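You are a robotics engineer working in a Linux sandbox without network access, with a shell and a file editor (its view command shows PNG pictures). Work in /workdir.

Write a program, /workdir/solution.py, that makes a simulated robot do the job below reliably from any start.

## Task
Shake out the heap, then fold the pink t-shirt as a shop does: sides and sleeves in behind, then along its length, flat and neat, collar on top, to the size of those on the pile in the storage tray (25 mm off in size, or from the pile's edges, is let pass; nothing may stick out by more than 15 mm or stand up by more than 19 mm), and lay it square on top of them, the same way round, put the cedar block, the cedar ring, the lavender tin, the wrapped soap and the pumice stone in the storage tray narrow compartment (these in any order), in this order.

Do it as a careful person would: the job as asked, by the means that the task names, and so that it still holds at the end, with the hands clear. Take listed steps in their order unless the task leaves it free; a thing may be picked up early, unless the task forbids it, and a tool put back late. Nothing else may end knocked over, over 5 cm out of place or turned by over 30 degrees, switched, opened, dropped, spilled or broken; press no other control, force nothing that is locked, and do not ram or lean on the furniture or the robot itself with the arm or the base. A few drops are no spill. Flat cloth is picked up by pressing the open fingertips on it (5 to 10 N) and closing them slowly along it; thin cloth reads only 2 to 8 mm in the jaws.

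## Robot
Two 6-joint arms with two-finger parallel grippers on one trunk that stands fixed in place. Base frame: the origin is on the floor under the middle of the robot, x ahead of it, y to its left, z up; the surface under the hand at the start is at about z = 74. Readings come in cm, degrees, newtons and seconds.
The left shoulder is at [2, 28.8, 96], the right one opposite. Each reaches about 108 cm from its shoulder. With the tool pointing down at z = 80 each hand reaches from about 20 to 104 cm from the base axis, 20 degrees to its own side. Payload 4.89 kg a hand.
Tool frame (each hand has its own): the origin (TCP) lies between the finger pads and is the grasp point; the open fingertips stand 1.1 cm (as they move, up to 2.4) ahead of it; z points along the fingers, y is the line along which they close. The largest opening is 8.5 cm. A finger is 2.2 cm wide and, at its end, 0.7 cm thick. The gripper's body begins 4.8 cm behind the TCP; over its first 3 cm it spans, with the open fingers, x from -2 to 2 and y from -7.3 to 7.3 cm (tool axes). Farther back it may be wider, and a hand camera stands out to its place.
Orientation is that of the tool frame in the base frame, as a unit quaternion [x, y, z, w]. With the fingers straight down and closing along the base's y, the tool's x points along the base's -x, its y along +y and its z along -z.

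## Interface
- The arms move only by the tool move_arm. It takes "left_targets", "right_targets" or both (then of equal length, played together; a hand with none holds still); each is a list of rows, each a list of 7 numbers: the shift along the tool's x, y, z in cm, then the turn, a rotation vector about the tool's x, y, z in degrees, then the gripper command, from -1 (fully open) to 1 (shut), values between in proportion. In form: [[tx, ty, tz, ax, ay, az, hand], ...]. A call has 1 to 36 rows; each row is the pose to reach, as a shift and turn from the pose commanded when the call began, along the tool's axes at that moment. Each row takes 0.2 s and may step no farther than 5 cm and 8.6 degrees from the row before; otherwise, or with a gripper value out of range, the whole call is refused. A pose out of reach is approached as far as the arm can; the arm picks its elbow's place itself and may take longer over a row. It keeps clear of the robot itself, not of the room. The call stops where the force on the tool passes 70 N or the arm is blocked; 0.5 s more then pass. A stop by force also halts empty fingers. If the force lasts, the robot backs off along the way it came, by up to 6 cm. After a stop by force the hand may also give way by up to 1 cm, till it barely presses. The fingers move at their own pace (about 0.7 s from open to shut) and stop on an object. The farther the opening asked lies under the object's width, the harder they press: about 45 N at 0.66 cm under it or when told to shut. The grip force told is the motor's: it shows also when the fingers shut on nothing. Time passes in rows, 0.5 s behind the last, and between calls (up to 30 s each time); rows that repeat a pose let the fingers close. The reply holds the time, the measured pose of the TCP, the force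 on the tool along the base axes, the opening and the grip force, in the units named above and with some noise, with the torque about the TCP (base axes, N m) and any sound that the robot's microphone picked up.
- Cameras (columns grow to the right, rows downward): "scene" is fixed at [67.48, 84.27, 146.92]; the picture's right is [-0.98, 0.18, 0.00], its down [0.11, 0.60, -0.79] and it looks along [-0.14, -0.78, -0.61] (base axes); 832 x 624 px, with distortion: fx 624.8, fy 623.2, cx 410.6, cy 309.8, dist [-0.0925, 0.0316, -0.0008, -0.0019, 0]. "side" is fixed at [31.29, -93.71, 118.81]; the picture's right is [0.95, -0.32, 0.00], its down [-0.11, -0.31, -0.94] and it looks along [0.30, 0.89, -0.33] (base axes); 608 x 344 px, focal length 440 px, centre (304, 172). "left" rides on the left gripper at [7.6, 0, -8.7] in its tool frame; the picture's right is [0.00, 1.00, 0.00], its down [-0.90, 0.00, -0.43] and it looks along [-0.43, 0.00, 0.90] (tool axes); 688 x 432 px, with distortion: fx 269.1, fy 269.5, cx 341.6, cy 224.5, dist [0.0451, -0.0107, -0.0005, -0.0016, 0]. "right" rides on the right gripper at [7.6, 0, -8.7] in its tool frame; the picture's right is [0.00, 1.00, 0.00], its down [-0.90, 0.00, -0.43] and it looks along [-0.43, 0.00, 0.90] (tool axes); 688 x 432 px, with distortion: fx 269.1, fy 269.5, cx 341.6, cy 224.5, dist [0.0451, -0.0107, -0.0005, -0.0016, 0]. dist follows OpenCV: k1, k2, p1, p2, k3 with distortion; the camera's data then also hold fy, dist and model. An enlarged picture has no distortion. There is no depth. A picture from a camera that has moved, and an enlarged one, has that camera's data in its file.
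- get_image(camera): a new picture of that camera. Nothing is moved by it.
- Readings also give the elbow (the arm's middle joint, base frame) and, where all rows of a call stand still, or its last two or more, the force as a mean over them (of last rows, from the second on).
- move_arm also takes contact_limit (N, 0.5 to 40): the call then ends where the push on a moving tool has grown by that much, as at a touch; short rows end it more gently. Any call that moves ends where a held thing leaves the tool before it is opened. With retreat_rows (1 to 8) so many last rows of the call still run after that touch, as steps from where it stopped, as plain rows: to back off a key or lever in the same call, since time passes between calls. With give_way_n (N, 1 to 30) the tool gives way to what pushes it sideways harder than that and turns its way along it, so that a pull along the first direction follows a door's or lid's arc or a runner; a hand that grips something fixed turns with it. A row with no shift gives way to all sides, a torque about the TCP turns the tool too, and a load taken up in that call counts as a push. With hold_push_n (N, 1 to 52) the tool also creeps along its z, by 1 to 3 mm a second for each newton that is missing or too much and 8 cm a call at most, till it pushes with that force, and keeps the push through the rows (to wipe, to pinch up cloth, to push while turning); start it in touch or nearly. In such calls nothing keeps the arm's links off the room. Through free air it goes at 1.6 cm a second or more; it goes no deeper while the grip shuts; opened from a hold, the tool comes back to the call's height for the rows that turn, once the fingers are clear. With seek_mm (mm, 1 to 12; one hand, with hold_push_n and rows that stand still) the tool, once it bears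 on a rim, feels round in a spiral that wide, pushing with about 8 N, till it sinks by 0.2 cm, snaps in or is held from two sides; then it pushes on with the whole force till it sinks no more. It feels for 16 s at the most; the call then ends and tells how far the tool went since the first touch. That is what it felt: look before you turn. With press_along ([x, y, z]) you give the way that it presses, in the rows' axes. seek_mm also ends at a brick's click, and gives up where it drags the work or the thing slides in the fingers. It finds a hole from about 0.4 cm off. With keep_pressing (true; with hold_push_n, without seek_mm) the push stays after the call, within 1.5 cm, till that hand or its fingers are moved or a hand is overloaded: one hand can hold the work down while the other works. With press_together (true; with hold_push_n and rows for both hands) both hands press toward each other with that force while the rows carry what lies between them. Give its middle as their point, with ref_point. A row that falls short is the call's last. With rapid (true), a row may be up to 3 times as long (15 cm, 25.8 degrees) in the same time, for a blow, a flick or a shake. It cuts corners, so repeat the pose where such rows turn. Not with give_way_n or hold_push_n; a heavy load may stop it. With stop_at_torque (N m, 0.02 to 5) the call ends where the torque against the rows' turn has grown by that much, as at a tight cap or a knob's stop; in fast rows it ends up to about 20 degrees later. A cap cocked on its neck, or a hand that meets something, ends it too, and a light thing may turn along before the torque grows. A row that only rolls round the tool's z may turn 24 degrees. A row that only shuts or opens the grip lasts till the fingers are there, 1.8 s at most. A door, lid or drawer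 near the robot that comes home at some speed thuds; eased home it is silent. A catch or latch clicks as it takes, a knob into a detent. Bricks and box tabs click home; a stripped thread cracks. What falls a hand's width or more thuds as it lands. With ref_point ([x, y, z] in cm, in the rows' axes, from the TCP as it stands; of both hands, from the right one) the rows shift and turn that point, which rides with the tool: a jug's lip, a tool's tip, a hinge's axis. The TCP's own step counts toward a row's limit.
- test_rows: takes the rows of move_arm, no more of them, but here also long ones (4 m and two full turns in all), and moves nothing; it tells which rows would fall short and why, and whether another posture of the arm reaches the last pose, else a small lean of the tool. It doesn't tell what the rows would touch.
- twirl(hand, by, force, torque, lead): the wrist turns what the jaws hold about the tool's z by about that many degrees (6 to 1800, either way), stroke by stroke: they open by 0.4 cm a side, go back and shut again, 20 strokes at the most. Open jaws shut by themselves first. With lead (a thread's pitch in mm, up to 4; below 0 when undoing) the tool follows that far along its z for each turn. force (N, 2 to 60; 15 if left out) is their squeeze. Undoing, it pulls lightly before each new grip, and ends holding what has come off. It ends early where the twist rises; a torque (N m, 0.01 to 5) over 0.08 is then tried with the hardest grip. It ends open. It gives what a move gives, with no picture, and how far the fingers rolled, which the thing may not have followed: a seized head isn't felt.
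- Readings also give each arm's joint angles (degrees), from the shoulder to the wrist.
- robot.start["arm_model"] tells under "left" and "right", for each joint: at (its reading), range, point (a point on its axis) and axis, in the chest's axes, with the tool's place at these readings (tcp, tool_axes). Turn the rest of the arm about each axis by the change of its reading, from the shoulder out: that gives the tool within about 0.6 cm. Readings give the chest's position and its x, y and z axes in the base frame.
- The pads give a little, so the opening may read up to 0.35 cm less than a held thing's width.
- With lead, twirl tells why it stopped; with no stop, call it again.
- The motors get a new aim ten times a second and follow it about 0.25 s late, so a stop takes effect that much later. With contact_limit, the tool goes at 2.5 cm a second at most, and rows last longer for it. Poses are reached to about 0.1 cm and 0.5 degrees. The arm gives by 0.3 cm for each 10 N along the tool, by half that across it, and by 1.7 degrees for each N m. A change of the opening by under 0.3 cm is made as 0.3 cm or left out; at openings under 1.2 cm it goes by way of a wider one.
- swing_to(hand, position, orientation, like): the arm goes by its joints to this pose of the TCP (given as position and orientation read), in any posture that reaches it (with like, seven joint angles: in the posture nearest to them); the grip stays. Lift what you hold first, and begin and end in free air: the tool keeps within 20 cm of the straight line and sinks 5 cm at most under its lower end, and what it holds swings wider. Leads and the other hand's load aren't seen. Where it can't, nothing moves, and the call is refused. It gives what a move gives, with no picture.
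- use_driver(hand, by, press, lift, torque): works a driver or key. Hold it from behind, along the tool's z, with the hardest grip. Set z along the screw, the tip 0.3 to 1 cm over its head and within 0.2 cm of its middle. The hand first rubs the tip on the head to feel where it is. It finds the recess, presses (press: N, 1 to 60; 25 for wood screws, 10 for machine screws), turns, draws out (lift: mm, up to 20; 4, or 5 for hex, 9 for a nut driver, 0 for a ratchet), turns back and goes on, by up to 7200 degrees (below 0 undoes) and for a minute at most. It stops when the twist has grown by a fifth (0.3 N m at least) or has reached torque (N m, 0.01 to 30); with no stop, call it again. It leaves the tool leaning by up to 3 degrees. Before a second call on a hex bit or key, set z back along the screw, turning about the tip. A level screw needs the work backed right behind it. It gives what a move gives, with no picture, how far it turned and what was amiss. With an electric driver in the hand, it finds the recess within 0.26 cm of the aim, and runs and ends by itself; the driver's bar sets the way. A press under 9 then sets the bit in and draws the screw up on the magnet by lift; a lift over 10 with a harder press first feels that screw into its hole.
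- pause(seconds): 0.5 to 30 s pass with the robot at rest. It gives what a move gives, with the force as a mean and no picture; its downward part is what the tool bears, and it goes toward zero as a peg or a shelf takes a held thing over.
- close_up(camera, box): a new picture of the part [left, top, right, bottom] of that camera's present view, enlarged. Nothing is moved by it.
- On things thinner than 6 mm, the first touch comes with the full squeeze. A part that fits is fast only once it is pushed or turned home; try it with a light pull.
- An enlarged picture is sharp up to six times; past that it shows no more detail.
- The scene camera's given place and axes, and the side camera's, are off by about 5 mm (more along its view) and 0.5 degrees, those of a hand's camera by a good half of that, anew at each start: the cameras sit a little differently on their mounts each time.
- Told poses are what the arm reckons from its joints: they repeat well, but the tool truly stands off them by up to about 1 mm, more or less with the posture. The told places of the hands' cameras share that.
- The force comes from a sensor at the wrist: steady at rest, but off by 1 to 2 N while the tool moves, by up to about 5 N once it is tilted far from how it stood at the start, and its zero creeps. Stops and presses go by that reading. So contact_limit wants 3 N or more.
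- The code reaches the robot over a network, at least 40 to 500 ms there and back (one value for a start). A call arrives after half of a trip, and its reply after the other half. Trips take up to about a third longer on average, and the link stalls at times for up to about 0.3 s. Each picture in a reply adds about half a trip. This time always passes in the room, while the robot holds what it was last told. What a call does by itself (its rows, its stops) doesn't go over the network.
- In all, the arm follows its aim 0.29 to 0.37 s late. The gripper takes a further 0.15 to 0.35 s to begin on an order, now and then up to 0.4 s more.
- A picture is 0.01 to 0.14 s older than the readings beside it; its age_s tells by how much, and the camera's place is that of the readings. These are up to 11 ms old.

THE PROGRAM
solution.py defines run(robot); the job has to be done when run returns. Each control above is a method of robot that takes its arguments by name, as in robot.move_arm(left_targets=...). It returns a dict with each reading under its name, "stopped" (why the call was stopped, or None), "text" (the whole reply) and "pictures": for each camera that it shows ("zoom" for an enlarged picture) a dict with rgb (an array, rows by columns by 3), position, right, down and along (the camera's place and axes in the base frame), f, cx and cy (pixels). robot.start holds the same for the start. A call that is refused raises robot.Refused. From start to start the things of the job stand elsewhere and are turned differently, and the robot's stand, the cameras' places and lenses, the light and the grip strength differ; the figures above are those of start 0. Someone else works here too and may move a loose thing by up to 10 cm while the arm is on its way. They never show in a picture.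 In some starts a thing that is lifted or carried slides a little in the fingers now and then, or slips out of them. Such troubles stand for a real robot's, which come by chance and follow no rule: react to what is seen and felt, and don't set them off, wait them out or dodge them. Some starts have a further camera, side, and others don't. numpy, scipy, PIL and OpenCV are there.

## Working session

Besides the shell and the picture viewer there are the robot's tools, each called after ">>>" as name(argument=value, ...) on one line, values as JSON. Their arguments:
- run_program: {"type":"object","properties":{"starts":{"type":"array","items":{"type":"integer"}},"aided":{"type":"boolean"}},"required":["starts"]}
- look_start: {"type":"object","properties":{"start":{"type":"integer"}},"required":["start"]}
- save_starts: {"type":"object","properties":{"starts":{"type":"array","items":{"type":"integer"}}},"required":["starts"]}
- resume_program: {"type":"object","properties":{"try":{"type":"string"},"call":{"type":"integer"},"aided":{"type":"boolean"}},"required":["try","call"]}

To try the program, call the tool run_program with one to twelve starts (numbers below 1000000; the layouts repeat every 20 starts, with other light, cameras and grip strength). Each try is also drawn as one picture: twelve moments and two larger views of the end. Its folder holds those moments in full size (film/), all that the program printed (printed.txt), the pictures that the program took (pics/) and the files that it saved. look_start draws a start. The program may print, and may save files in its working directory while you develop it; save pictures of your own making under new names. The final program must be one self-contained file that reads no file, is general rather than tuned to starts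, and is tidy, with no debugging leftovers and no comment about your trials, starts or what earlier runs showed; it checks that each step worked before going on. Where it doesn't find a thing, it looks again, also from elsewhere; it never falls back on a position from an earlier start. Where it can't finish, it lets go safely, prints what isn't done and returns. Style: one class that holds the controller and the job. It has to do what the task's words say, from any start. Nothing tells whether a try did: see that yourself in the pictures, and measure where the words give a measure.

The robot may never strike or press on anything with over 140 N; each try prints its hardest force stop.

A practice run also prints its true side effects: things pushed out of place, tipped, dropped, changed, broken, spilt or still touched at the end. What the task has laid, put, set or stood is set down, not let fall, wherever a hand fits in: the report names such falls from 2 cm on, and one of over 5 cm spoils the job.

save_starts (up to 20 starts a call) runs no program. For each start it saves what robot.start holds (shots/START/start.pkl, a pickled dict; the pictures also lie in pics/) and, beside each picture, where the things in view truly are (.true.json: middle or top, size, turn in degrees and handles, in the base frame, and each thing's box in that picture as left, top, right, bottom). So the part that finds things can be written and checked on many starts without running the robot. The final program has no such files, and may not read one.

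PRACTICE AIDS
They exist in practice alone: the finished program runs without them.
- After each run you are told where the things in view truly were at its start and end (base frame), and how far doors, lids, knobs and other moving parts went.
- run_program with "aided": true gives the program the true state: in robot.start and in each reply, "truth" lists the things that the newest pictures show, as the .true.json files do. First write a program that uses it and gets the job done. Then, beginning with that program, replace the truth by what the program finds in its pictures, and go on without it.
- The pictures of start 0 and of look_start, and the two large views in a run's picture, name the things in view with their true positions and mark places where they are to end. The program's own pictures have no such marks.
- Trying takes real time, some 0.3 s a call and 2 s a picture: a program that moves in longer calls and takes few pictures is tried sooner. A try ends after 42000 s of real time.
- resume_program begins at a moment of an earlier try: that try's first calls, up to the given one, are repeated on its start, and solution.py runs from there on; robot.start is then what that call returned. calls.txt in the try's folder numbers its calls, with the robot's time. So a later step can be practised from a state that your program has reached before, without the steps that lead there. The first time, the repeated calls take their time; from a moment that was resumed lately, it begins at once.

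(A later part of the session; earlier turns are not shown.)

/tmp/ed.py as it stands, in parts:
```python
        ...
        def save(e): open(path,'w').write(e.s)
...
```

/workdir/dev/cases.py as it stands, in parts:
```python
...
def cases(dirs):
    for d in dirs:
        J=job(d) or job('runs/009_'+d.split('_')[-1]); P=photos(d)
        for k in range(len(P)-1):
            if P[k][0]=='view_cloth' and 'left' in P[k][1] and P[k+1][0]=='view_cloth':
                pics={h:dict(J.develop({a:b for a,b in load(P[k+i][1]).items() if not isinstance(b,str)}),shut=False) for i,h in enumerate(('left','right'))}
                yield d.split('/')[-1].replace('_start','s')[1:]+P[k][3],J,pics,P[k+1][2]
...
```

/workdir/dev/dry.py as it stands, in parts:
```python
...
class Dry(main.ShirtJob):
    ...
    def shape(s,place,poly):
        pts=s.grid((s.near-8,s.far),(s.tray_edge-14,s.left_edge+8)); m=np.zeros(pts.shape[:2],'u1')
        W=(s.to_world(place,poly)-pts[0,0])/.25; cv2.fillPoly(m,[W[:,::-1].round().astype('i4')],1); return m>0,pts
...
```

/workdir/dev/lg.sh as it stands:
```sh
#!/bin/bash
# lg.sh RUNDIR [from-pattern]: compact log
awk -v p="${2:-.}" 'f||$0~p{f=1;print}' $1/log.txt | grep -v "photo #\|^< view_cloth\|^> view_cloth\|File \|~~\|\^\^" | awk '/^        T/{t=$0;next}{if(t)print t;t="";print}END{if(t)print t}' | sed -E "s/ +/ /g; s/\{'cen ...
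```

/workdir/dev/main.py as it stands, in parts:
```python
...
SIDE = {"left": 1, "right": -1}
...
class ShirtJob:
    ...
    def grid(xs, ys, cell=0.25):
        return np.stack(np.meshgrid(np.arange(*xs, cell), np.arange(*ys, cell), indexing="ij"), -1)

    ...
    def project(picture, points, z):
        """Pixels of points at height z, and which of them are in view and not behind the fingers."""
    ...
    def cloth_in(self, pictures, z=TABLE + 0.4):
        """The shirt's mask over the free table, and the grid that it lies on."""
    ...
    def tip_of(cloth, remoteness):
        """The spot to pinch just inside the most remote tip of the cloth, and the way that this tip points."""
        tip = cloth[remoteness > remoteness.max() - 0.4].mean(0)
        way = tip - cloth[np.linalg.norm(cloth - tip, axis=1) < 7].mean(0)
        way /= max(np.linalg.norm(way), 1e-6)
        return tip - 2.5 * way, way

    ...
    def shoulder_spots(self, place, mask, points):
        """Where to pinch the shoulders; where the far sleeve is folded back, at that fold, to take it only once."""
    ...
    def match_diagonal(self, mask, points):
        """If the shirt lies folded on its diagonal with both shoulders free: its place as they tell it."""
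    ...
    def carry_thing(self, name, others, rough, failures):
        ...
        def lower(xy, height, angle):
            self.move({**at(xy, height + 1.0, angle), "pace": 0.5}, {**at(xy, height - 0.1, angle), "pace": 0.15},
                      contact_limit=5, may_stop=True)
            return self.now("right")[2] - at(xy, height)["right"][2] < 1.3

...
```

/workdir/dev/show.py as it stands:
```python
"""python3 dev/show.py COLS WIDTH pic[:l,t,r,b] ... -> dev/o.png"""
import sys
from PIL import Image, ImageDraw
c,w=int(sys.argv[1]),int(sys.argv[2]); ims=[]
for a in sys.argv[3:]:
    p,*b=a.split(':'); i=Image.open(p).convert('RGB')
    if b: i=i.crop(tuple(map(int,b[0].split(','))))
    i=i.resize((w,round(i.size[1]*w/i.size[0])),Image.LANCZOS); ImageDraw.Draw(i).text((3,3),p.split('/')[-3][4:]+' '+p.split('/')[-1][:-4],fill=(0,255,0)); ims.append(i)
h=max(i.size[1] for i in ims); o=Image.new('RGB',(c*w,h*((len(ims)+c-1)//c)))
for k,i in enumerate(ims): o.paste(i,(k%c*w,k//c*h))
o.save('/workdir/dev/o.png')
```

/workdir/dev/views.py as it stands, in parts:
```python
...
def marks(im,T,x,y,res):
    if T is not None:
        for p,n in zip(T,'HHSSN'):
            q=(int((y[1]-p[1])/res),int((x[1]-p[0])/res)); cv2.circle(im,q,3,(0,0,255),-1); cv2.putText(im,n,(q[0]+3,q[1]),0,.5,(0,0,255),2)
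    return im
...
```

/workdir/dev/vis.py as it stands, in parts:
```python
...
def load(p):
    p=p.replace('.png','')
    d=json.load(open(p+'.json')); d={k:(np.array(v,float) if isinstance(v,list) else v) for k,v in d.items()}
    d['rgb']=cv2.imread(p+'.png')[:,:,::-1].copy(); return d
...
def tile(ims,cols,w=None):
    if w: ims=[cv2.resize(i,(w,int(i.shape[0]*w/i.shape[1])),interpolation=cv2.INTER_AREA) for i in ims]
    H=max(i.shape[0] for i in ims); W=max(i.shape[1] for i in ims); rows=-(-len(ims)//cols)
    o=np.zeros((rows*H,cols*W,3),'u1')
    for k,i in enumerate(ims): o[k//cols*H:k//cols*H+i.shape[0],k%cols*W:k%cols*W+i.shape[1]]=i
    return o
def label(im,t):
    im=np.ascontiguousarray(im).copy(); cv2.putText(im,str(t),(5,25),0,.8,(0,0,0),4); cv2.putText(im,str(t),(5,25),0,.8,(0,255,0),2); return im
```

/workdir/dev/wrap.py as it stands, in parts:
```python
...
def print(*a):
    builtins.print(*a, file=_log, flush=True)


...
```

```bash
cd /workdir; sed -i 's/\["right"\]\[2\] < 1.3$/["right"][2] < 1.55/' dev/main.py; grep -n "< 1.55" dev/main.py; for s in 75 79; do ls runs/016_start$s/pics | grep png | awk -F_ '$1>135 && $1<200' | tr '\n' ' '; echo; done; dev/lg.sh runs/016_start79 "> fold_hem" | head -60 | cut -c1-220
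```

```text
1320:            return self.now("right")[2] - at(xy, height)["right"][2] < 1.55
139_scene.png 143_left.png 144_right.png 145_scene.png 151_scene.png 152_right.png 154_scene.png 157_left.png 158_right.png 159_scene.png 161_right.png 168_scene.png 170_scene.png 174_right.png 176_right.png 177_right.png 178_zoom.png 179_scene.png 180_side.png 185_right.png 187_right.png 188_right.png 189_zoom.png 190_scene.png 191_side.png 196_right.png 198_right.png 199_right.png 
136_scene.png 138_scene.png 141_left.png 142_right.png 143_scene.png 149_scene.png 153_left.png 154_right.png 155_scene.png 160_scene.png 161_right.png 163_scene.png 166_left.png 167_right.png 168_scene.png 170_right.png 177_scene.png 179_scene.png 183_right.png 185_right.png 186_right.png 187_zoom.png 188_scene.png 189_side.png 194_right.png 196_right.png 197_right.png 198_zoom.png 199_scene.png 
> fold_hem ([44.3 10.7 90.1] [69.3 28.1] <(348, 371)> <(348, 371, 2)>) 
> end_of ([44.3 10.7 90.1] <(30315, 2)> -1) 
< end_of ([44.1 -23.9 90.1] 10.9) 
> end_of ([44.3 10.7 90.1] <(30315, 2)> 1) 
< end_of ([44.0 43.4 90.1] 10.3) 
< fit_part ([43.0 -22.7 88.8] 0.063) 
> pinch ({left:[55.1 -22.1 74.2 0.1 -12.0 4.1] right:[33.2 -22.2 74.2 0.1 -0.0 4.1]} 5.0 0.280 {left:[55.1 -20.1 74.2 0.1 -12.0 10.3] right:[33.2 -20.2 74.2 0.1 -0.0 10.3]}) 
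 9403s c332.5 #142 n13 | l [55.3 -23.1 75.9 -0.2 -11.5 1.7] e1.9 F[-8.1 -9.8 27.3] w5.6 g10 | r [33.1 -22.1 74.4 0.1 -0.2 4.4] F[0.0 0.5 0.7] w5.01 g0 
 T ([50.3 -23.5 75.1] [33.8 -20.7 75.9] [51.4 30.3 74.7] [38.7 26.1 75.7] [45.2 43.5 74.2]) top_z: 76.6, lies_open: 0.53}
 9544s c336.2 #143 n13 {hold_push_n:9} | l [55.3 -19.4 74.6 0.7 -12.0 12.1] e0.7 F[-1.3 -2.9 11.2] w1.37 g1 | r [33.3 -20.2 74.4 0.5 -0.2 10.2] F[-0.2 -2.0 9.6] w1.4 g4 
 T ([51.2 -22.2 74.9] [33.9 -20.0 75.7] [51.4 30.3 74.7] [38.7 26.1 75.7] [45.2 43.5 74.2]) top_z: 76.6, lies_open: 0.53}
 9643s c338.4 #144 n1 | l [55.3 -19.3 74.4 0.6 -12.0 12.4] F[-1.1 0.0 9.6] w0.31 g28 | r [33.3 -20.1 74.5 -0.1 0.2 10.4] F[-0.2 0.7 10.0] w0.67 g23 
 T ([51.9 -22.1 75.1] [33.9 -20.2 75.8] [51.4 30.3 74.7] [38.7 26.1 75.7] [45.2 43.5 74.2]) top_z: 76.6, lies_open: 0.53}
 9884s c344.7 #145 n26 | l [55.5 5.3 91.4 0.2 -12.3 -0.0] e0.5 F[-1.0 0.1 -0.6] w0.31 g27 | r [32.6 5.3 91.4 0.5 -0.1 -0.2] e0.5 F[0.5 0.2 -0.9] w0.59 g20 
 T ([50.8 4.1 93.2] [33.2 5.5 92.9] [51.2 20.2 74.7] [38.5 15.8 75.7] [44.6 33.3 74.2]) top_z: 93.4, lies_open: 0.33}
< fit_part ([41.7 -32.2 87.9] 0.260) 
 10072s c349.4 #148 n12 | l [54.9 24.3 76.1 -0.1 -12.0 -19.1] F[-1.0 -0.6 0.4] w0.31 g28 | r [32.3 24.2 76.0 0.2 0.2 -19.3] F[1.3 -1.0 -0.8] w0.59 g20 
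 T ([50.2 23.9 77.7] [32.8 24.9 77.3] [51.2 20.8 74.5] [38.5 16.9 75.6] [44.6 33.8 74.2]) top_z: 78.1, lies_open: 0.29}
> release ({left:1 right:-1} 3.0) 
 10299s c353.1 #150 n7 | l [56.0 26.0 92.0 0.2 -12.0 -0.1] F[-0.4 -0.3 -0.6] w3.0 g0 | r [32.3 25.9 92.0 0.2 -0.0 0.1] F[-0.4 -0.2 -1.1] w3.0 g0 
 T ([51.0 27.7 75.4] [33.1 26.6 75.0] [51.2 20.8 74.5] [38.5 16.8 75.6] [44.6 33.7 74.2]) top_z: 78.3, lies_open: 0.29}
 10309s c355.8 #151 n8 | l [54.1 29.1 116.8 -90.1 -0.2 0.1] F[-0.6 0.3 -1.0] w8.51 g0 | r [53.9 -9.7 116.9 89.9 -0.0 -0.2] F[-0.4 0.2 -0.8] w8.51 g0 
> measure_fold ([45.0 9.7 90.0] <(16761, 2)>) 
< measure_fold ([44.2 16.9 90.6] [37.1 29.8]) 
 widths [30.8 30.5 30.5 29.8 29.5 29.3 28.3]
> find_tray () 
 10324s c359.9 #155 n6 | r [46.1 -44.0 117.7 90.0 0.0 -9.4] F[0.4 0.6 -1.2] w8.51 g0 
> measure_fold ([46.2 -51.8 2.1] <(24637, 2)>) 
< measure_fold ([46.3 -51.7 2.2] [36.6 27.9]) 
< find_tray <(24637, 2)> 
> lay_on_pile ([44.2 16.9 90.6] [37.1 29.8] <(348, 371)> <(348, 371, 2)>) 
> end_of ([44.2 16.9 90.6] <(16761, 2)> 1) 
< end_of ([44.0 33.2 90.6] 10.9) 
 10337s c364.0 #157 n11 | l [55.0 28.4 92.0 0.6 -11.8 0.2] F[-0.6 0.7 -0.1] w8.51 g0 | r [33.3 28.0 91.9 0.5 0.2 0.0] F[-0.7 -0.3 -1.0] w8.51 g0 
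> pinch ({left:[55.0 29.4 74.4 0.6 -12.0 -4.3] right:[33.2 29.2 74.4 0.6 0.0 -4.3]} 8.5 0.496 {left:[55.0 25.6 74.4 0.6 -11.9 -10.8] right:[33.2 25.4 74.4 0.6 0.1 -10.8]}) 
 10378s c366.5 #158 n7 | l [55.0 29.3 73.6 0.5 -11.9 -4.5] F[-0.8 0.5 1.3] w8.51 g0 | r [33.1 29.1 73.6 0.6 -0.1 -4.6] F[0.1 0.2 -0.3] w8.51 g0 
 T ([51.1 27.6 75.3] [33.1 26.6 74.8] [51.2 20.8 74.5] [38.5 16.9 75.6] [44.6 33.8 74.2]) top_z: 78.1, lies_open: 0.29}
 10605s c370.9 #159 n13 {hold_push_n:9} | l [55.0 25.7 74.7 0.5 -12.0 -11.0] F[-0.5 1.3 6.0] w1.71 g2 | r [33.3 25.6 74.6 0.6 0.1 -10.4] F[-0.2 3.2 7.2] w1.6 g5 
 T ([51.0 25.9 76.7] [33.1 25.8 74.8] [51.1 20.9 74.6] [38.5 16.9 75.6] [44.6 28.7 75.1]) top_z: 78.4, lies_open: 0.25}
 10761s c373.8 #160 n1 | l [55.0 25.6 74.8 0.6 -11.9 -11.0] F[-0.3 0.9 6.9] w0.95 g28 | r [33.3 25.5 74.7 0.5 0.3 -10.3] F[1.0 0.7 10.0] w0.81 g20 
 T ([50.9 25.7 76.9] [33.1 25.5 75.1] [51.1 21.0 74.5] [38.5 16.9 75.6] [44.7 28.4 75.4]) top_z: 78.6, lies_open: 0.25}
 11110s c381.9 #161 n35 | l [27.7 -41.4 108.6 92.3 -22.0 -18.0] e0.6 F[-0.5 0.0 -1.0] w0.87 g25 | r [29.0 -63.6 109.0 92.1 -0.1 -0.1] e0.5 F[0.3 0.9 -1.3] w0.59 g14 
 T ([29.4 -45.1 110.2] [29.1 -63.6 109.3] [27.0 -47.6 99.8] [31.4 -56.1 97.2] [26.9 -52.1 109.5]) top_z: 113.1, lies_open: 0.07}
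 11340s c386.9 #163 n16 | l [54.4 -40.1 80.5 92.4 -7.1 -19.4] F[-2.6 -0.4 1.2] w0.87 g25 | r [55.1 -62.6 80.4 92.3 -25.2 -1.1] F[-1.3 0.5 0.2] w0.59 g15 
 T ([55.5 -43.8 82.6] [55.4 -62.6 80.5] [45.8 -47.6 79.5] [44.8 -55.6 79.3] [53.6 -51.0 81.9]) top_z: 84.5, lies_open: 0.24}
> release ({left:1 right:-1} 4.0) 
 11488s c390.4 #165 n6 | l [55.0 -38.6 91.9 92.0 4.7 -13.6] F[-0.4 0.4 -0.9] w4.0 g0 | r [57.3 -62.5 92.0 92.6 -25.1 -0.3] F[0.7 0.7 -0.7] w4.0 g0 
 T ([57.3 -44.2 79.6] [56.1 -62.7 79.2] [45.7 -47.5 79.5] [44.8 -55.7 79.2] [54.8 -51.4 79.9]) top_z: 83.6, lies_open: 0.25}
< lay_on_pile ([65.2 -51.0 182.2] 11.2) 
 variant 1
> view_pile () 
 11508s c393.4 #166 n5 | l [47.9 -5.4 99.0 91.9 -0.1 0.1] F[-0.5 0.4 -0.5] w4.0 g0 | r [57.2 -62.5 98.0 92.7 -25.2 -0.3] F[0.1 0.7 -1.0] w4.0 g0 
 11513s c395.5 #167 n5 | r [49.8 -41.6 119.7 89.6 -0.0 -9.6] F[0.4 0.3 -0.8] w8.51 g0 
 11521s c397.7 #169 n3 | r [42.8 -48.5 119.7 90.1 0.0 -9.6] F[0.5 0.2 -1.4] w8.51 g0 
< view_pile (<(15461, 2)> <(15461,)>) 
> judge_pile (<(15461, 2)> <(15461,)>) 
< judge_pile (2.0 4.7 3.5) 
 11545s c404.0 #175 n6 | l [49.0 -40.4 98.4 92.3 8.2 -13.8] F[-1.0 0.5 -0.4] w8.51 g0 | r [49.7 -62.8 98.3 92.1 0.0 -0.2] F[-1.0 0.8 -1.5] w8.51 g0 
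> draw_taut ([65.2 -51.0 182.2] 2.1 1.1) 
 11642s c408.1 #176 n15 | l [51.0 -42.0 85.3 92.4 8.1 -11.0] F[-0.3 0.3 -1.1] w0.0 g22 | r [51.6 -61.0 85.3 91.9 0.2 0.0] F[-0.6 -0.3 -1.5] w0.0 g23 
```

```bash
cd /workdir; A=runs/016_start75/pics; B=runs/016_start79/pics; python3 dev/show.py 4 400 $B/168_scene.png:300,190,600,420 $B/187_zoom.png $B/198_zoom.png $B/209_zoom.png $A/159_scene.png:300,190,600,420 $A/178_zoom.png $A/189_zoom.png $A/$(ls $A | grep zoom.png | sed -n 3p)
```

```text
(no output)
```

View /workdir/dev/o.png

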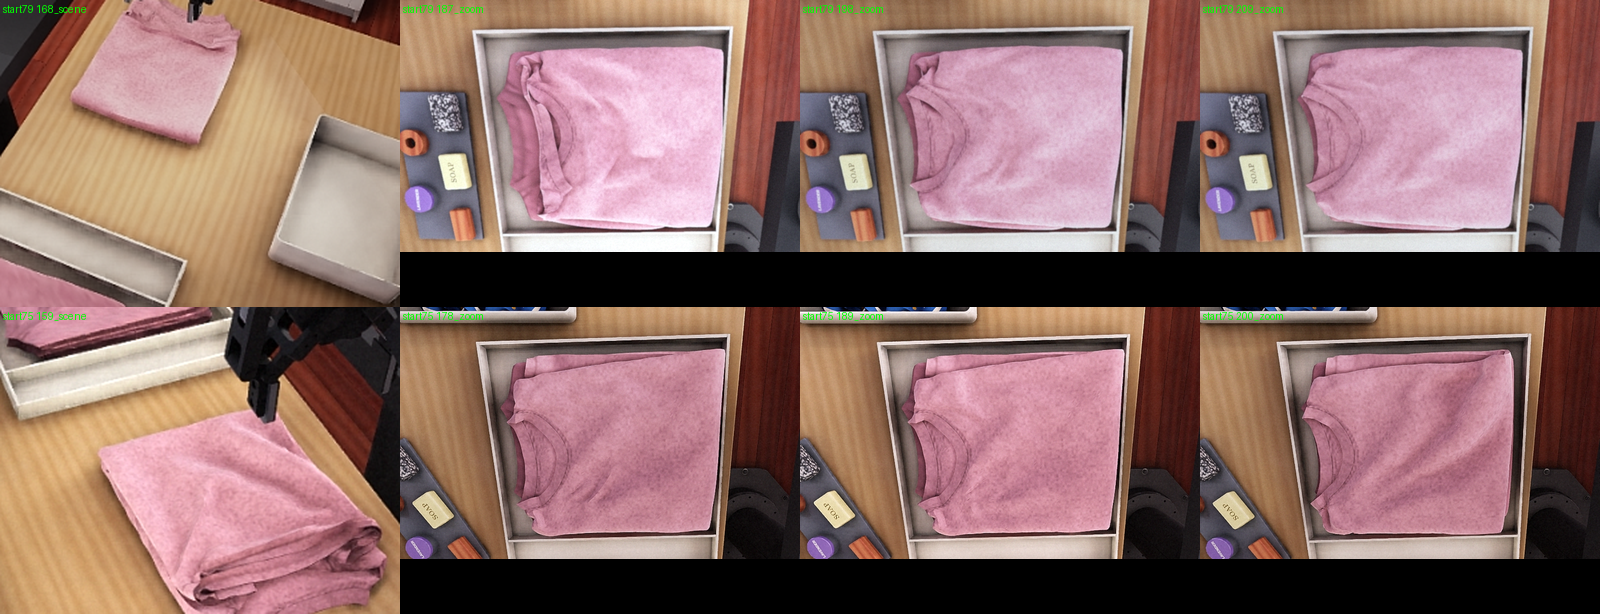

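```bash
cd /workdir; cat dev/t13.py; A=runs/016_start75/pics; B=runs/016_start79/pics; ls runs/013_start7/pics | grep png | tail -22 | tr '\n' ' '; python3 dev/show.py 3 520 $B/189_side.png $B/200_side.png $B/211_side.png $A/180_side.png $B/188_scene.png:330,80,600,260 $B/199_scene.png:330,80,600,260
```

```text
from cases import *
from main import *
def pic(J,p): return dict(J.develop({a:b for a,b in load(p).items() if not isinstance(b,str)}),shut=False)
ims=[]
for d in sys.argv[1:]:
    J=job(d); P=[p for p in photos(d) if p[0]=='view_pile']; ims1=[]
    P=[P[i:i+2] for i in range(0,len(P),3)][:4]
    for a,b in P:
        pics=[pic(J,a[1]),pic(J,b[1])]; cloth,h=J.read_pile(pics); print(d,a[3],np.round(J.judge_pile(cloth,h),1),'median %.1f max %.1f'%(np.median(h),np.percentile(h,99.8)))
        local=J.grid((-26,26),(-22,22)); H=np.zeros(local.shape[:2]); idx=np.round((cloth-local[0,0])/.25).astype(int); H[idx[:,0],idx[:,1]]=h
        im=cv2.applyColorMap(np.clip(H/6*255,0,255).astype('u1'),cv2.COLORMAP_TURBO)[...,::-1].copy()
        u,v,_=J.project(pics[0],J.to_world(J.pile,local),PILE_TOP+np.where(H>0,H,1.5)); rgb=cv2.remap(pics[0]['rgb'],u,v,cv2.INTER_LINEAR)
        out=[]
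        for i in (rgb,im):
            i=cv2.resize(i,None,fx=1.2,fy=1.2); c=((np.array([[-18.6,-14.3],[18.6,14.3]])-local[0,0])/.25*1.2).astype(int)[:,::-1]; cv2.rectangle(i,tuple(c[0].tolist()),tuple(c[1].tolist()),(255,255,255),1); out.append(i[::-1,::-1].copy())
        ims.append(label(np.hstack(out),d[-2:]+a[3]))
save('dev/o.png',tile(ims,4))
115_right.png 117_scene.png 118_side.png 121_left.png 122_right.png 123_scene.png 124_side.png 127_right.png 128_zoom.png 130_right.png 131_zoom.png 133_right.png 140_scene.png 141_side.png 143_scene.png 144_side.png 148_right.png 149_zoom.png 151_right.png 152_zoom.png 153_scene.png 154_side.png 
```

View /workdir/dev/o.png

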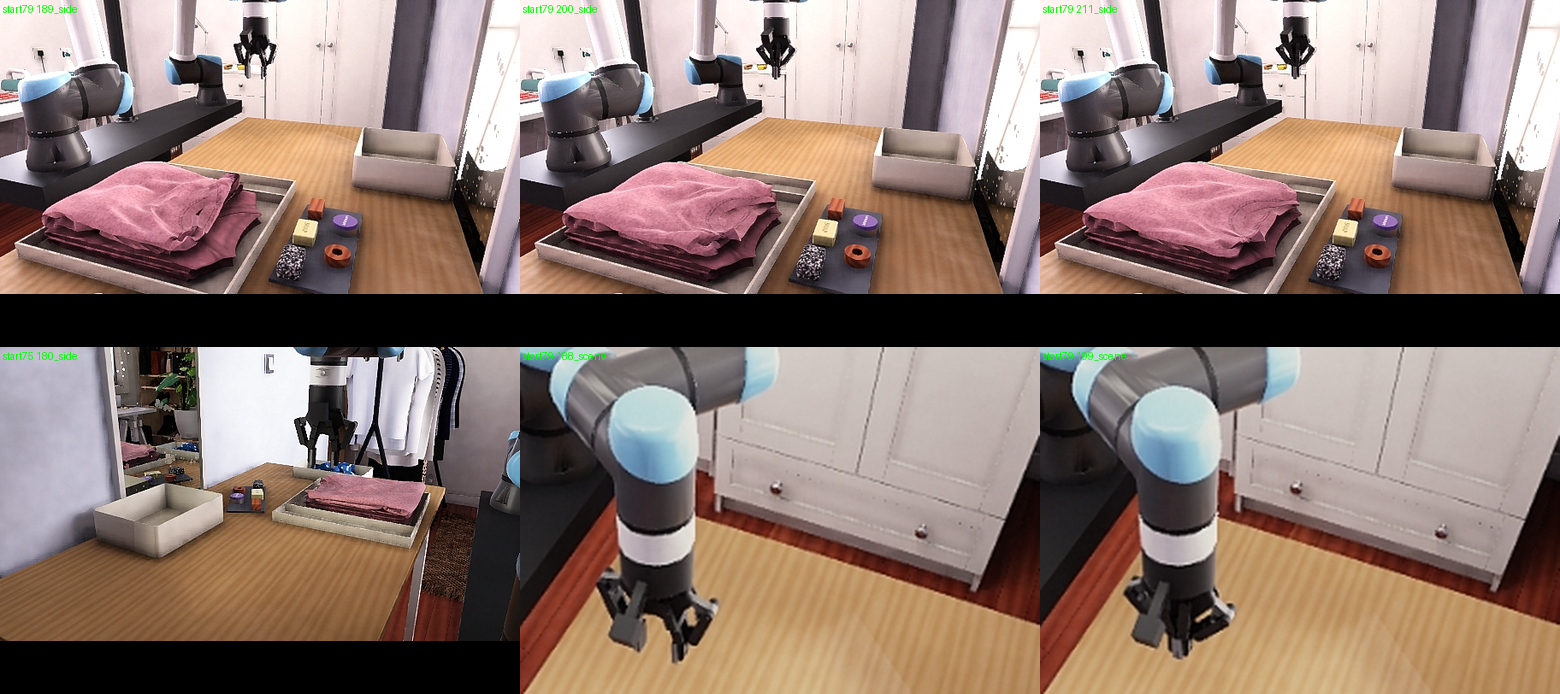

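```bash
cd /workdir; B=runs/016_start79/pics; C=runs/013_start7/pics; python3 dev/show.py 2 760 $B/211_side.png:20,170,360,340 $B/189_side.png:20,170,360,340 $C/154_side.png:0,100,608,344 $C/152_zoom.png; cp dev/o.png dev/o2.png; python3 dev/t13.py runs/016_start79 runs/016_start75
```

```text
runs/016_start79 #168 [1.9 4.6 3.8] median 3.3 max 7.3
runs/016_start79 #179 [0.7 4.8 3.2] median 3.1 max 6.6
runs/016_start79 #190 [-0.   4.1  3.5] median 3.1 max 6.8
runs/016_start79 #201 [-3.   6.4  4.8] median 3.1 max 8.1
runs/016_start75 #156 [0.5 2.2 2. ] median 2.1 max 4.1
runs/016_start75 #167 [0.7 1.9 2.5] median 2.1 max 4.8
runs/016_start75 #178 [0.6 3.1 3. ] median 1.8 max 5.1
runs/016_start75 #189 [-0.3  3.4  3.8] median 2.3 max 6.3
```

View /workdir/dev/o2.png

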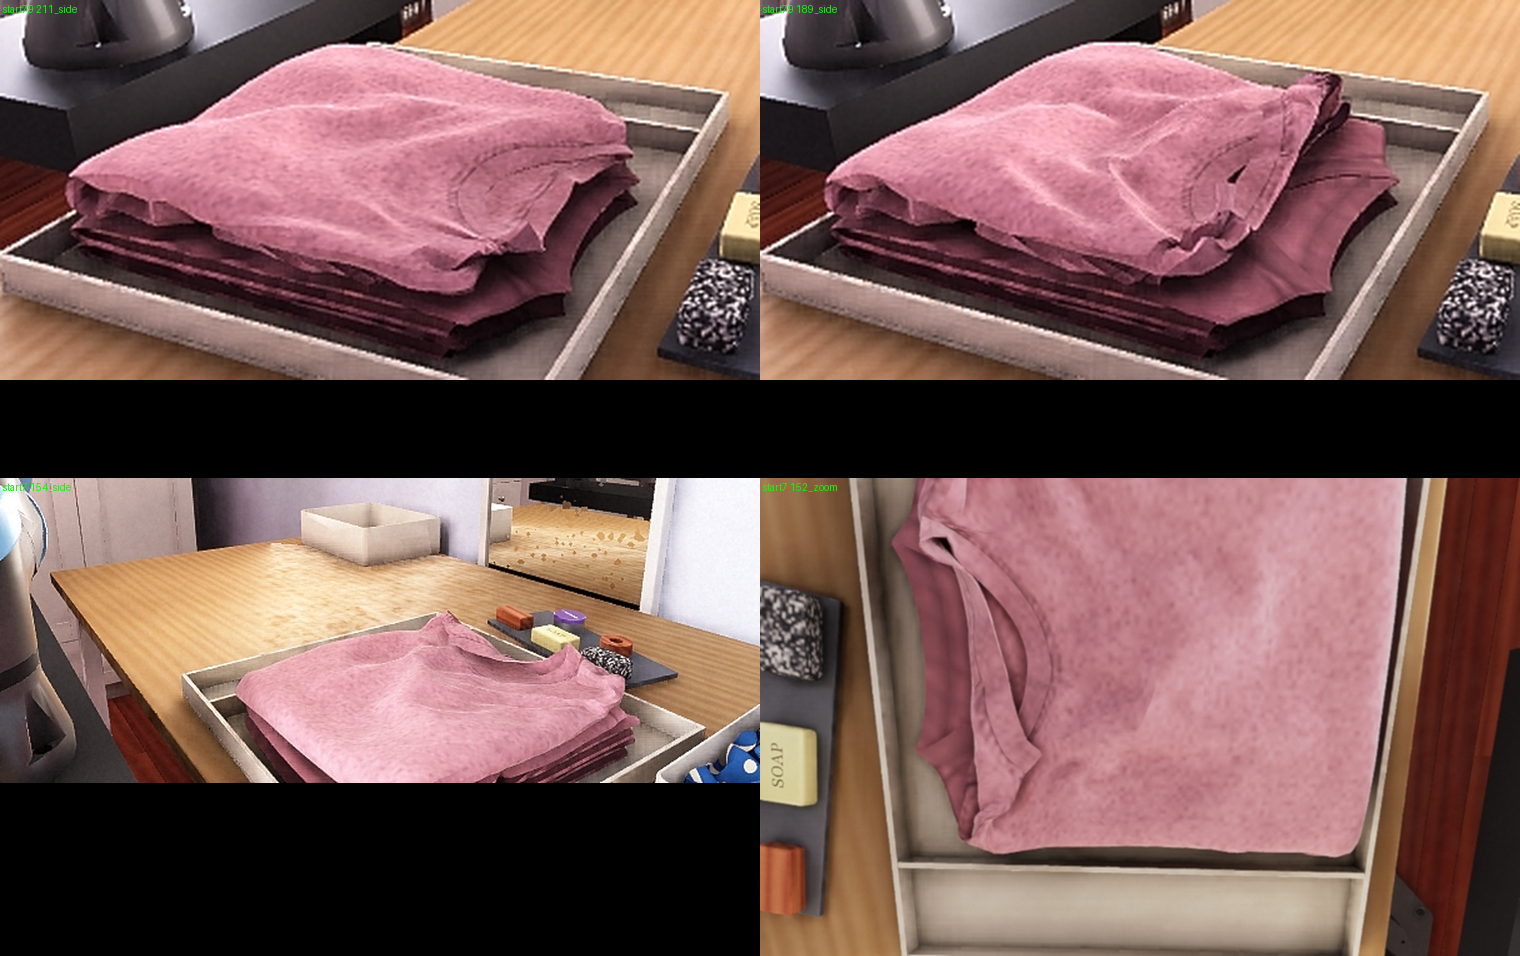

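View /workdir/dev/o.png

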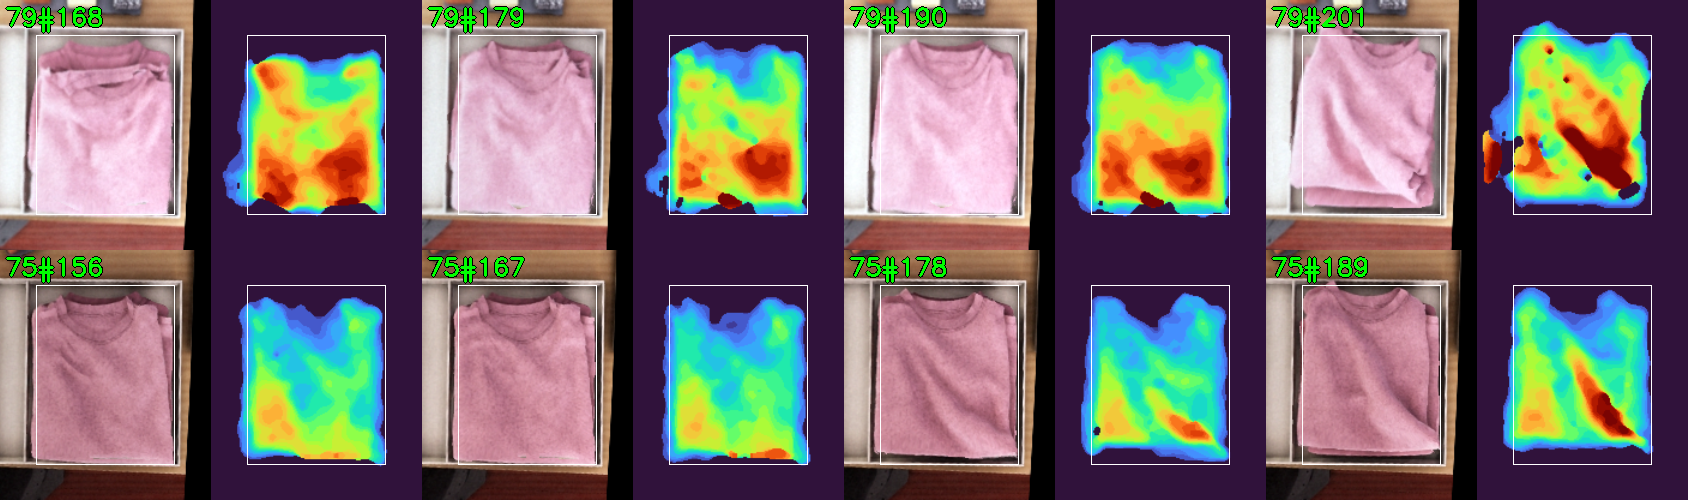

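```bash
cd /workdir; dev/lg.sh runs/016_start75 "> fold_second_side" | grep -v "^ T" | sed -n 12,48p | cut -c1-200;  dev/lg.sh runs/016_start75 "> fold_hem" | grep "^ T" | head -9;  cat dev/z1.py; python3 dev/views.py runs/016_start75:-2,-1 runs/016_start79:-2,-1
```

```text
 7985s c270.1 #126 n6 | l [58.1 47.0 116.8 -90.0 -0.2 -0.1] F[-0.2 -0.5 0.5] w8.53 g0 | r [58.0 8.1 116.8 90.2 0.0 -0.0] F[-0.4 -1.1 -0.1] w8.53 g0 
> measure_fold ([49.0 27.6 90.0] <(29837, 2)>) 
< measure_fold ([48.7 28.3 91.9] [69.8 27.5]) 
 widths [27.8 28. 28. 28. 28. 27.8 27.8 27.5 27.5 27.5 27.3 27. 26.8 26.5
 26.5]
> fold_hem ([48.7 28.3 91.9] [69.8 27.5] <(348, 384)> <(348, 384, 2)>) 
> end_of ([48.7 28.3 91.9] <(29837, 2)> -1) 
< end_of ([49.8 -6.2 91.9] 10.9) 
> end_of ([48.7 28.3 91.9] <(29837, 2)> 1) 
< end_of ([47.5 61.6 91.9] 10.3) 
< fit_part ([51.6 -5.0 93.4] 0.129) 
> pinch ({left:[60.6 -4.1 74.2 1.9 -12.1 4.1] right:[38.9 -4.8 74.2 1.9 -0.1 4.1]} 5.0 0.280 {left:[60.5 -2.1 74.2 1.9 -12.3 10.3] right:[38.8 -2.8 74.2 1.9 -0.3 10.3]}) 
 8021s c274.5 #130 n13 | l [60.6 -4.1 74.3 1.8 -12.1 4.3] F[-0.5 -0.3 0.3] w4.96 g0 | r [38.8 -4.7 74.3 1.9 -0.2 4.0] F[0.1 -0.8 0.6] w4.96 g0 
 8123s c278.0 #131 n13 {hold_push_n:9} | l [60.4 -2.3 74.3 1.7 -12.0 9.8] e0.5 F[-1.1 -4.1 8.1] w1.49 g1 | r [38.9 -2.8 74.1 1.7 -0.4 10.7] e0.7 F[-0.2 -3.1 6.1] w1.36 g0 
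 8207s c280.0 #132 n1 | l [60.4 -2.1 74.3 1.7 -12.0 10.2] F[-0.2 -0.3 8.2] w0.47 g14 | r [38.9 -2.7 74.2 2.0 -0.2 10.7] F[-0.6 0.0 7.7] w0.4 g21 
 8462s c287.1 #133 n31 | l [60.4 11.1 92.3 2.1 -12.2 -0.1] F[-1.7 -0.9 -0.3] w0.4 g12 | r [37.9 10.3 92.4 1.9 -0.2 -0.2] F[0.4 -1.5 -0.3] w0.4 g20 
< fit_part ([52.5 -28.6 94.7] 0.210) 
 8633s c291.0 #136 n12 | l [58.6 30.3 76.1 2.0 -11.3 -19.7] F[-1.1 -2.5 -0.4] w0.43 g12 | r [36.2 29.5 76.0 1.9 0.7 -19.9] F[-0.1 -1.7 0.7] w0.4 g21 
> release ({left:1 right:-1} 3.0) 
 8745s c294.1 #138 n7 | l [59.6 32.0 92.0 2.1 -11.2 -0.1] F[-0.3 -0.4 -0.8] w3.04 g0 | r [36.2 31.2 92.1 1.6 0.9 -0.1] F[-0.5 0.1 -0.5] w3.01 g0 
 8751s c296.6 #139 n8 | l [58.1 47.1 116.7 -90.1 -0.1 0.1] F[0.1 -0.4 0.0] w8.53 g0 | r [58.1 8.2 116.7 90.0 -0.3 -0.2] F[-0.9 -0.2 -0.2] w8.49 g0 
> measure_fold ([49.0 27.6 90.0] <(16330, 2)>) 
< measure_fold ([47.9 21.1 95.6] [38.1 28.0]) 
 widths [29. 28.5 27.7 27.7 27.7 28.2 29.1 28.4]
> find_tray () 
 8763s c299.6 #143 n6 | r [51.3 -28.0 117.5 90.0 0.2 -8.9] F[-0.7 0.4 0.3] w8.49 g0 
> measure_fold ([51.3 -35.8 2.4] <(23624, 2)>) 
< measure_fold ([51.3 -35.8 2.5] [35.8 27.3]) 
< find_tray <(23624, 2)> 
> lay_on_pile ([47.9 21.1 95.6] [38.1 28.0] <(348, 384)> <(348, 384, 2)>) 
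> end_of ([47.9 21.1 95.6] <(16330, 2)> 1) 
< end_of ([45.4 38.6 95.6] 11.6) 
 8773s c302.9 #145 n10 | l [57.5 34.7 92.1 5.4 -11.9 -0.2] F[-0.9 -0.3 -0.5] w8.53 g0 | r [34.2 32.2 91.7 6.0 0.0 -0.2] e0.5 F[-0.5 -1.4 -0.3] w8.49 g0 
> pinch ({left:[57.4 35.8 74.4 5.6 -11.5 -4.3] right:[34.3 33.5 74.4 5.6 0.4 -4.3]} 8.5 0.496 {left:[57.7 32.1 74.4 5.6 -10.9 -10.7] right:[34.7 29.8 74.4 5.6 1.0 -10.7]}) 
 8813s c305.3 #146 n7 | l [57.3 35.8 73.5 5.6 -11.6 -4.1] F[-1.0 -0.6 0.5] w8.53 g1 | r [34.3 33.5 73.6 5.3 0.3 -4.5] F[-0.5 -0.8 0.7] w8.53 g0 
 8966s c308.8 #147 n13 {hold_push_n:9} | l [57.7 32.0 74.6 5.7 -10.4 -10.9] F[-0.7 1.6 6.7] w1.77 g3 | r [34.7 29.8 74.3 5.6 1.2 -10.4] e0.7 F[-0.1 1.6 6.1] w1.71 g1 
 9097s c311.3 #148 n1 | l [57.8 31.9 74.7 5.4 -10.6 -11.2] F[-0.1 -1.5 9.5] w1.08 g19 | r [34.7 29.8 74.4 5.5 1.5 -10.6] F[-1.2 0.7 7.9] w0.68 g16 
 T ([56.6 -4.8 75.4] [43.0 -6.2 75.7] [56.0 46.9 75.5] [44.4 45.6 75.9] [48.2 61.0 74.2]) top_z: 77.5, lies_open: 0.53}
 T ([56.3 -4.7 75.8] [42.0 -4.7 76.5] [56.0 46.9 75.5] [44.4 45.6 75.9] [48.2 61.0 74.2]) top_z: 77.5, lies_open: 0.52}
 T ([55.8 -4.5 76.0] [42.1 -4.6 76.5] [56.0 46.9 75.5] [44.4 45.6 75.9] [48.2 61.0 74.2]) top_z: 77.5, lies_open: 0.51}
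 T ([55.0 11.1 94.9] [41.6 9.4 94.9] [55.9 23.8 75.4] [44.2 22.4 75.9] [47.8 37.9 74.2]) top_z: 95.5, lies_open: 0.32}
 T ([53.2 31.8 78.0] [39.7 29.3 78.8] [55.9 24.6 75.0] [43.4 23.7 76.0] [47.7 38.1 74.2]) top_z: 78.9, lies_open: 0.28}
 T ([53.2 33.3 75.0] [40.1 33.8 75.9] [55.9 24.5 75.0] [43.5 23.6 76.0] [47.7 38.1 74.2]) top_z: 78.3, lies_open: 0.29}
 T ([53.2 33.3 75.0] [40.0 33.8 75.8] [55.9 24.5 75.0] [43.5 23.6 76.0] [47.7 38.1 74.2]) top_z: 78.3, lies_open: 0.29}
 T ([53.5 31.5 76.9] [40.1 31.3 77.9] [55.7 24.4 75.2] [43.6 23.4 76.1] [48.3 34.0 75.6]) top_z: 78.2, lies_open: 0.25}
 T ([53.5 31.4 76.9] [40.0 30.3 78.1] [55.7 24.4 75.2] [43.6 23.5 76.1] [48.3 33.6 75.7]) top_z: 78.3, lies_open: 0.25}
from views import *
ims=[]
for a in sys.argv[1:]:
    d,n,box=a.split(':'); x0,x1,y0,y1=map(float,box.split(',')); P=photos('runs/'+d)
    k=[i for i,p in enumerate(P) if p[3]=='#'+n][0]; res=max(x1-x0,y1-y0)/520
    im=ortho(load(P[k][1]),74.5,(x0,x1),(y0,y1),res); im=np.clip(im*(190/np.percentile(im[...,0],90)),0,255).astype('u1')
    ims.append(label(marks(im,P[k][2],(x0,x1),(y0,y1),res),a.split(':')[0][4:]+'#'+n))
save('dev/o.png',tile(ims,3))
```

View /workdir/dev/o.png

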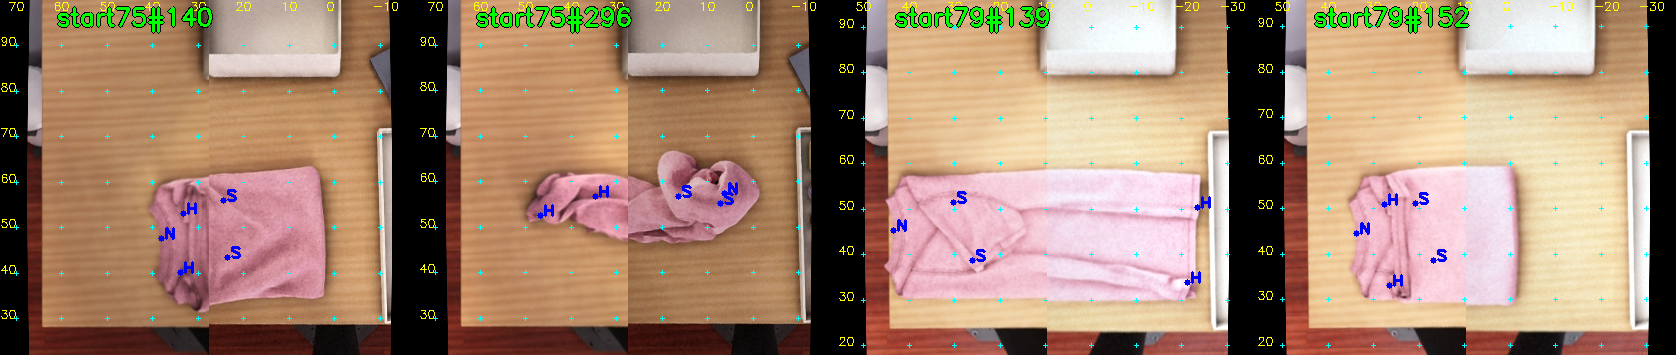

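```bash
cd /workdir; cat > dev/t14.py <<'EOF'
from cases import *
from main import *
ims=[]; 
def prev(d,tag):
    last=''
    for l in open(d+'/log.txt'):
        if l.startswith('> ') and l.split()[1] in('lay_diagonal','lay_flat','let_go','fold_first_side','fold_second_side','fold_hem','take_back'): last=l.split()[1]
        if l.startswith('   photo') and l.split()[1]==tag: return last
import pickle,os
C=[]
for d in sorted(glob.glob('runs/01[456]_*')):
    for name,J,pics,T in cases([d]):
        k=prev(d,'#'+name.split('#')[1])
        if k in('lay_diagonal','lay_flat'):
            mask,points=J.cloth_in(pics.values())
            x=(J.near-6,J.near+64); y=(J.middle-46,J.middle+46); res=.36
            G=J.grid(x,y,res)[::-1,::-1]; im=np.zeros(G.shape[:2]+(3,),'u1')
            for h in SIDE:
                u,v,_=J.project(pics[h],G,74.4); s=(G[...,1]-J.middle)*SIDE[h]>=0; im[s]=cv2.remap(pics[h]['rgb'],u,v,1)[s]
            C.append((name,k,J,mask,points,T,im,x,y,res))
pickle.dump(C,open('/tmp/lays.pkl','wb')); print(len(C))
EOF
python3 dev/t14.py; cat > dev/t15.py <<'EOF'
from cases import *
from main import *
C=pickle.load(open('/tmp/lays.pkl','rb')); ims=[]
for name,k,J,mask,points,T,im,x,y,res in C:
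    if k!='lay_diagonal': continue
    px=lambda p:(int((y[1]-p[1])/res),int((x[1]-p[0])/res))
    place=J.match_diagonal(mask,points); cloth=points[mask]
    if place is not None:
        for s in J.shoulder_spots(place,mask,points).values(): cv2.circle(im,px(s),4,(0,255,0),-1)
    else:
        s,w=J.tip_of(cloth,-cloth[:,0]); cv2.circle(im,px(s),4,(255,255,0),-1)
    ims.append(label(marks(im,T,x,y,res),name+' %d'%(mask.sum()/16)))
save('dev/o.png',tile(ims,6))
EOF
python3 dev/t15.py
```

```text
47
```

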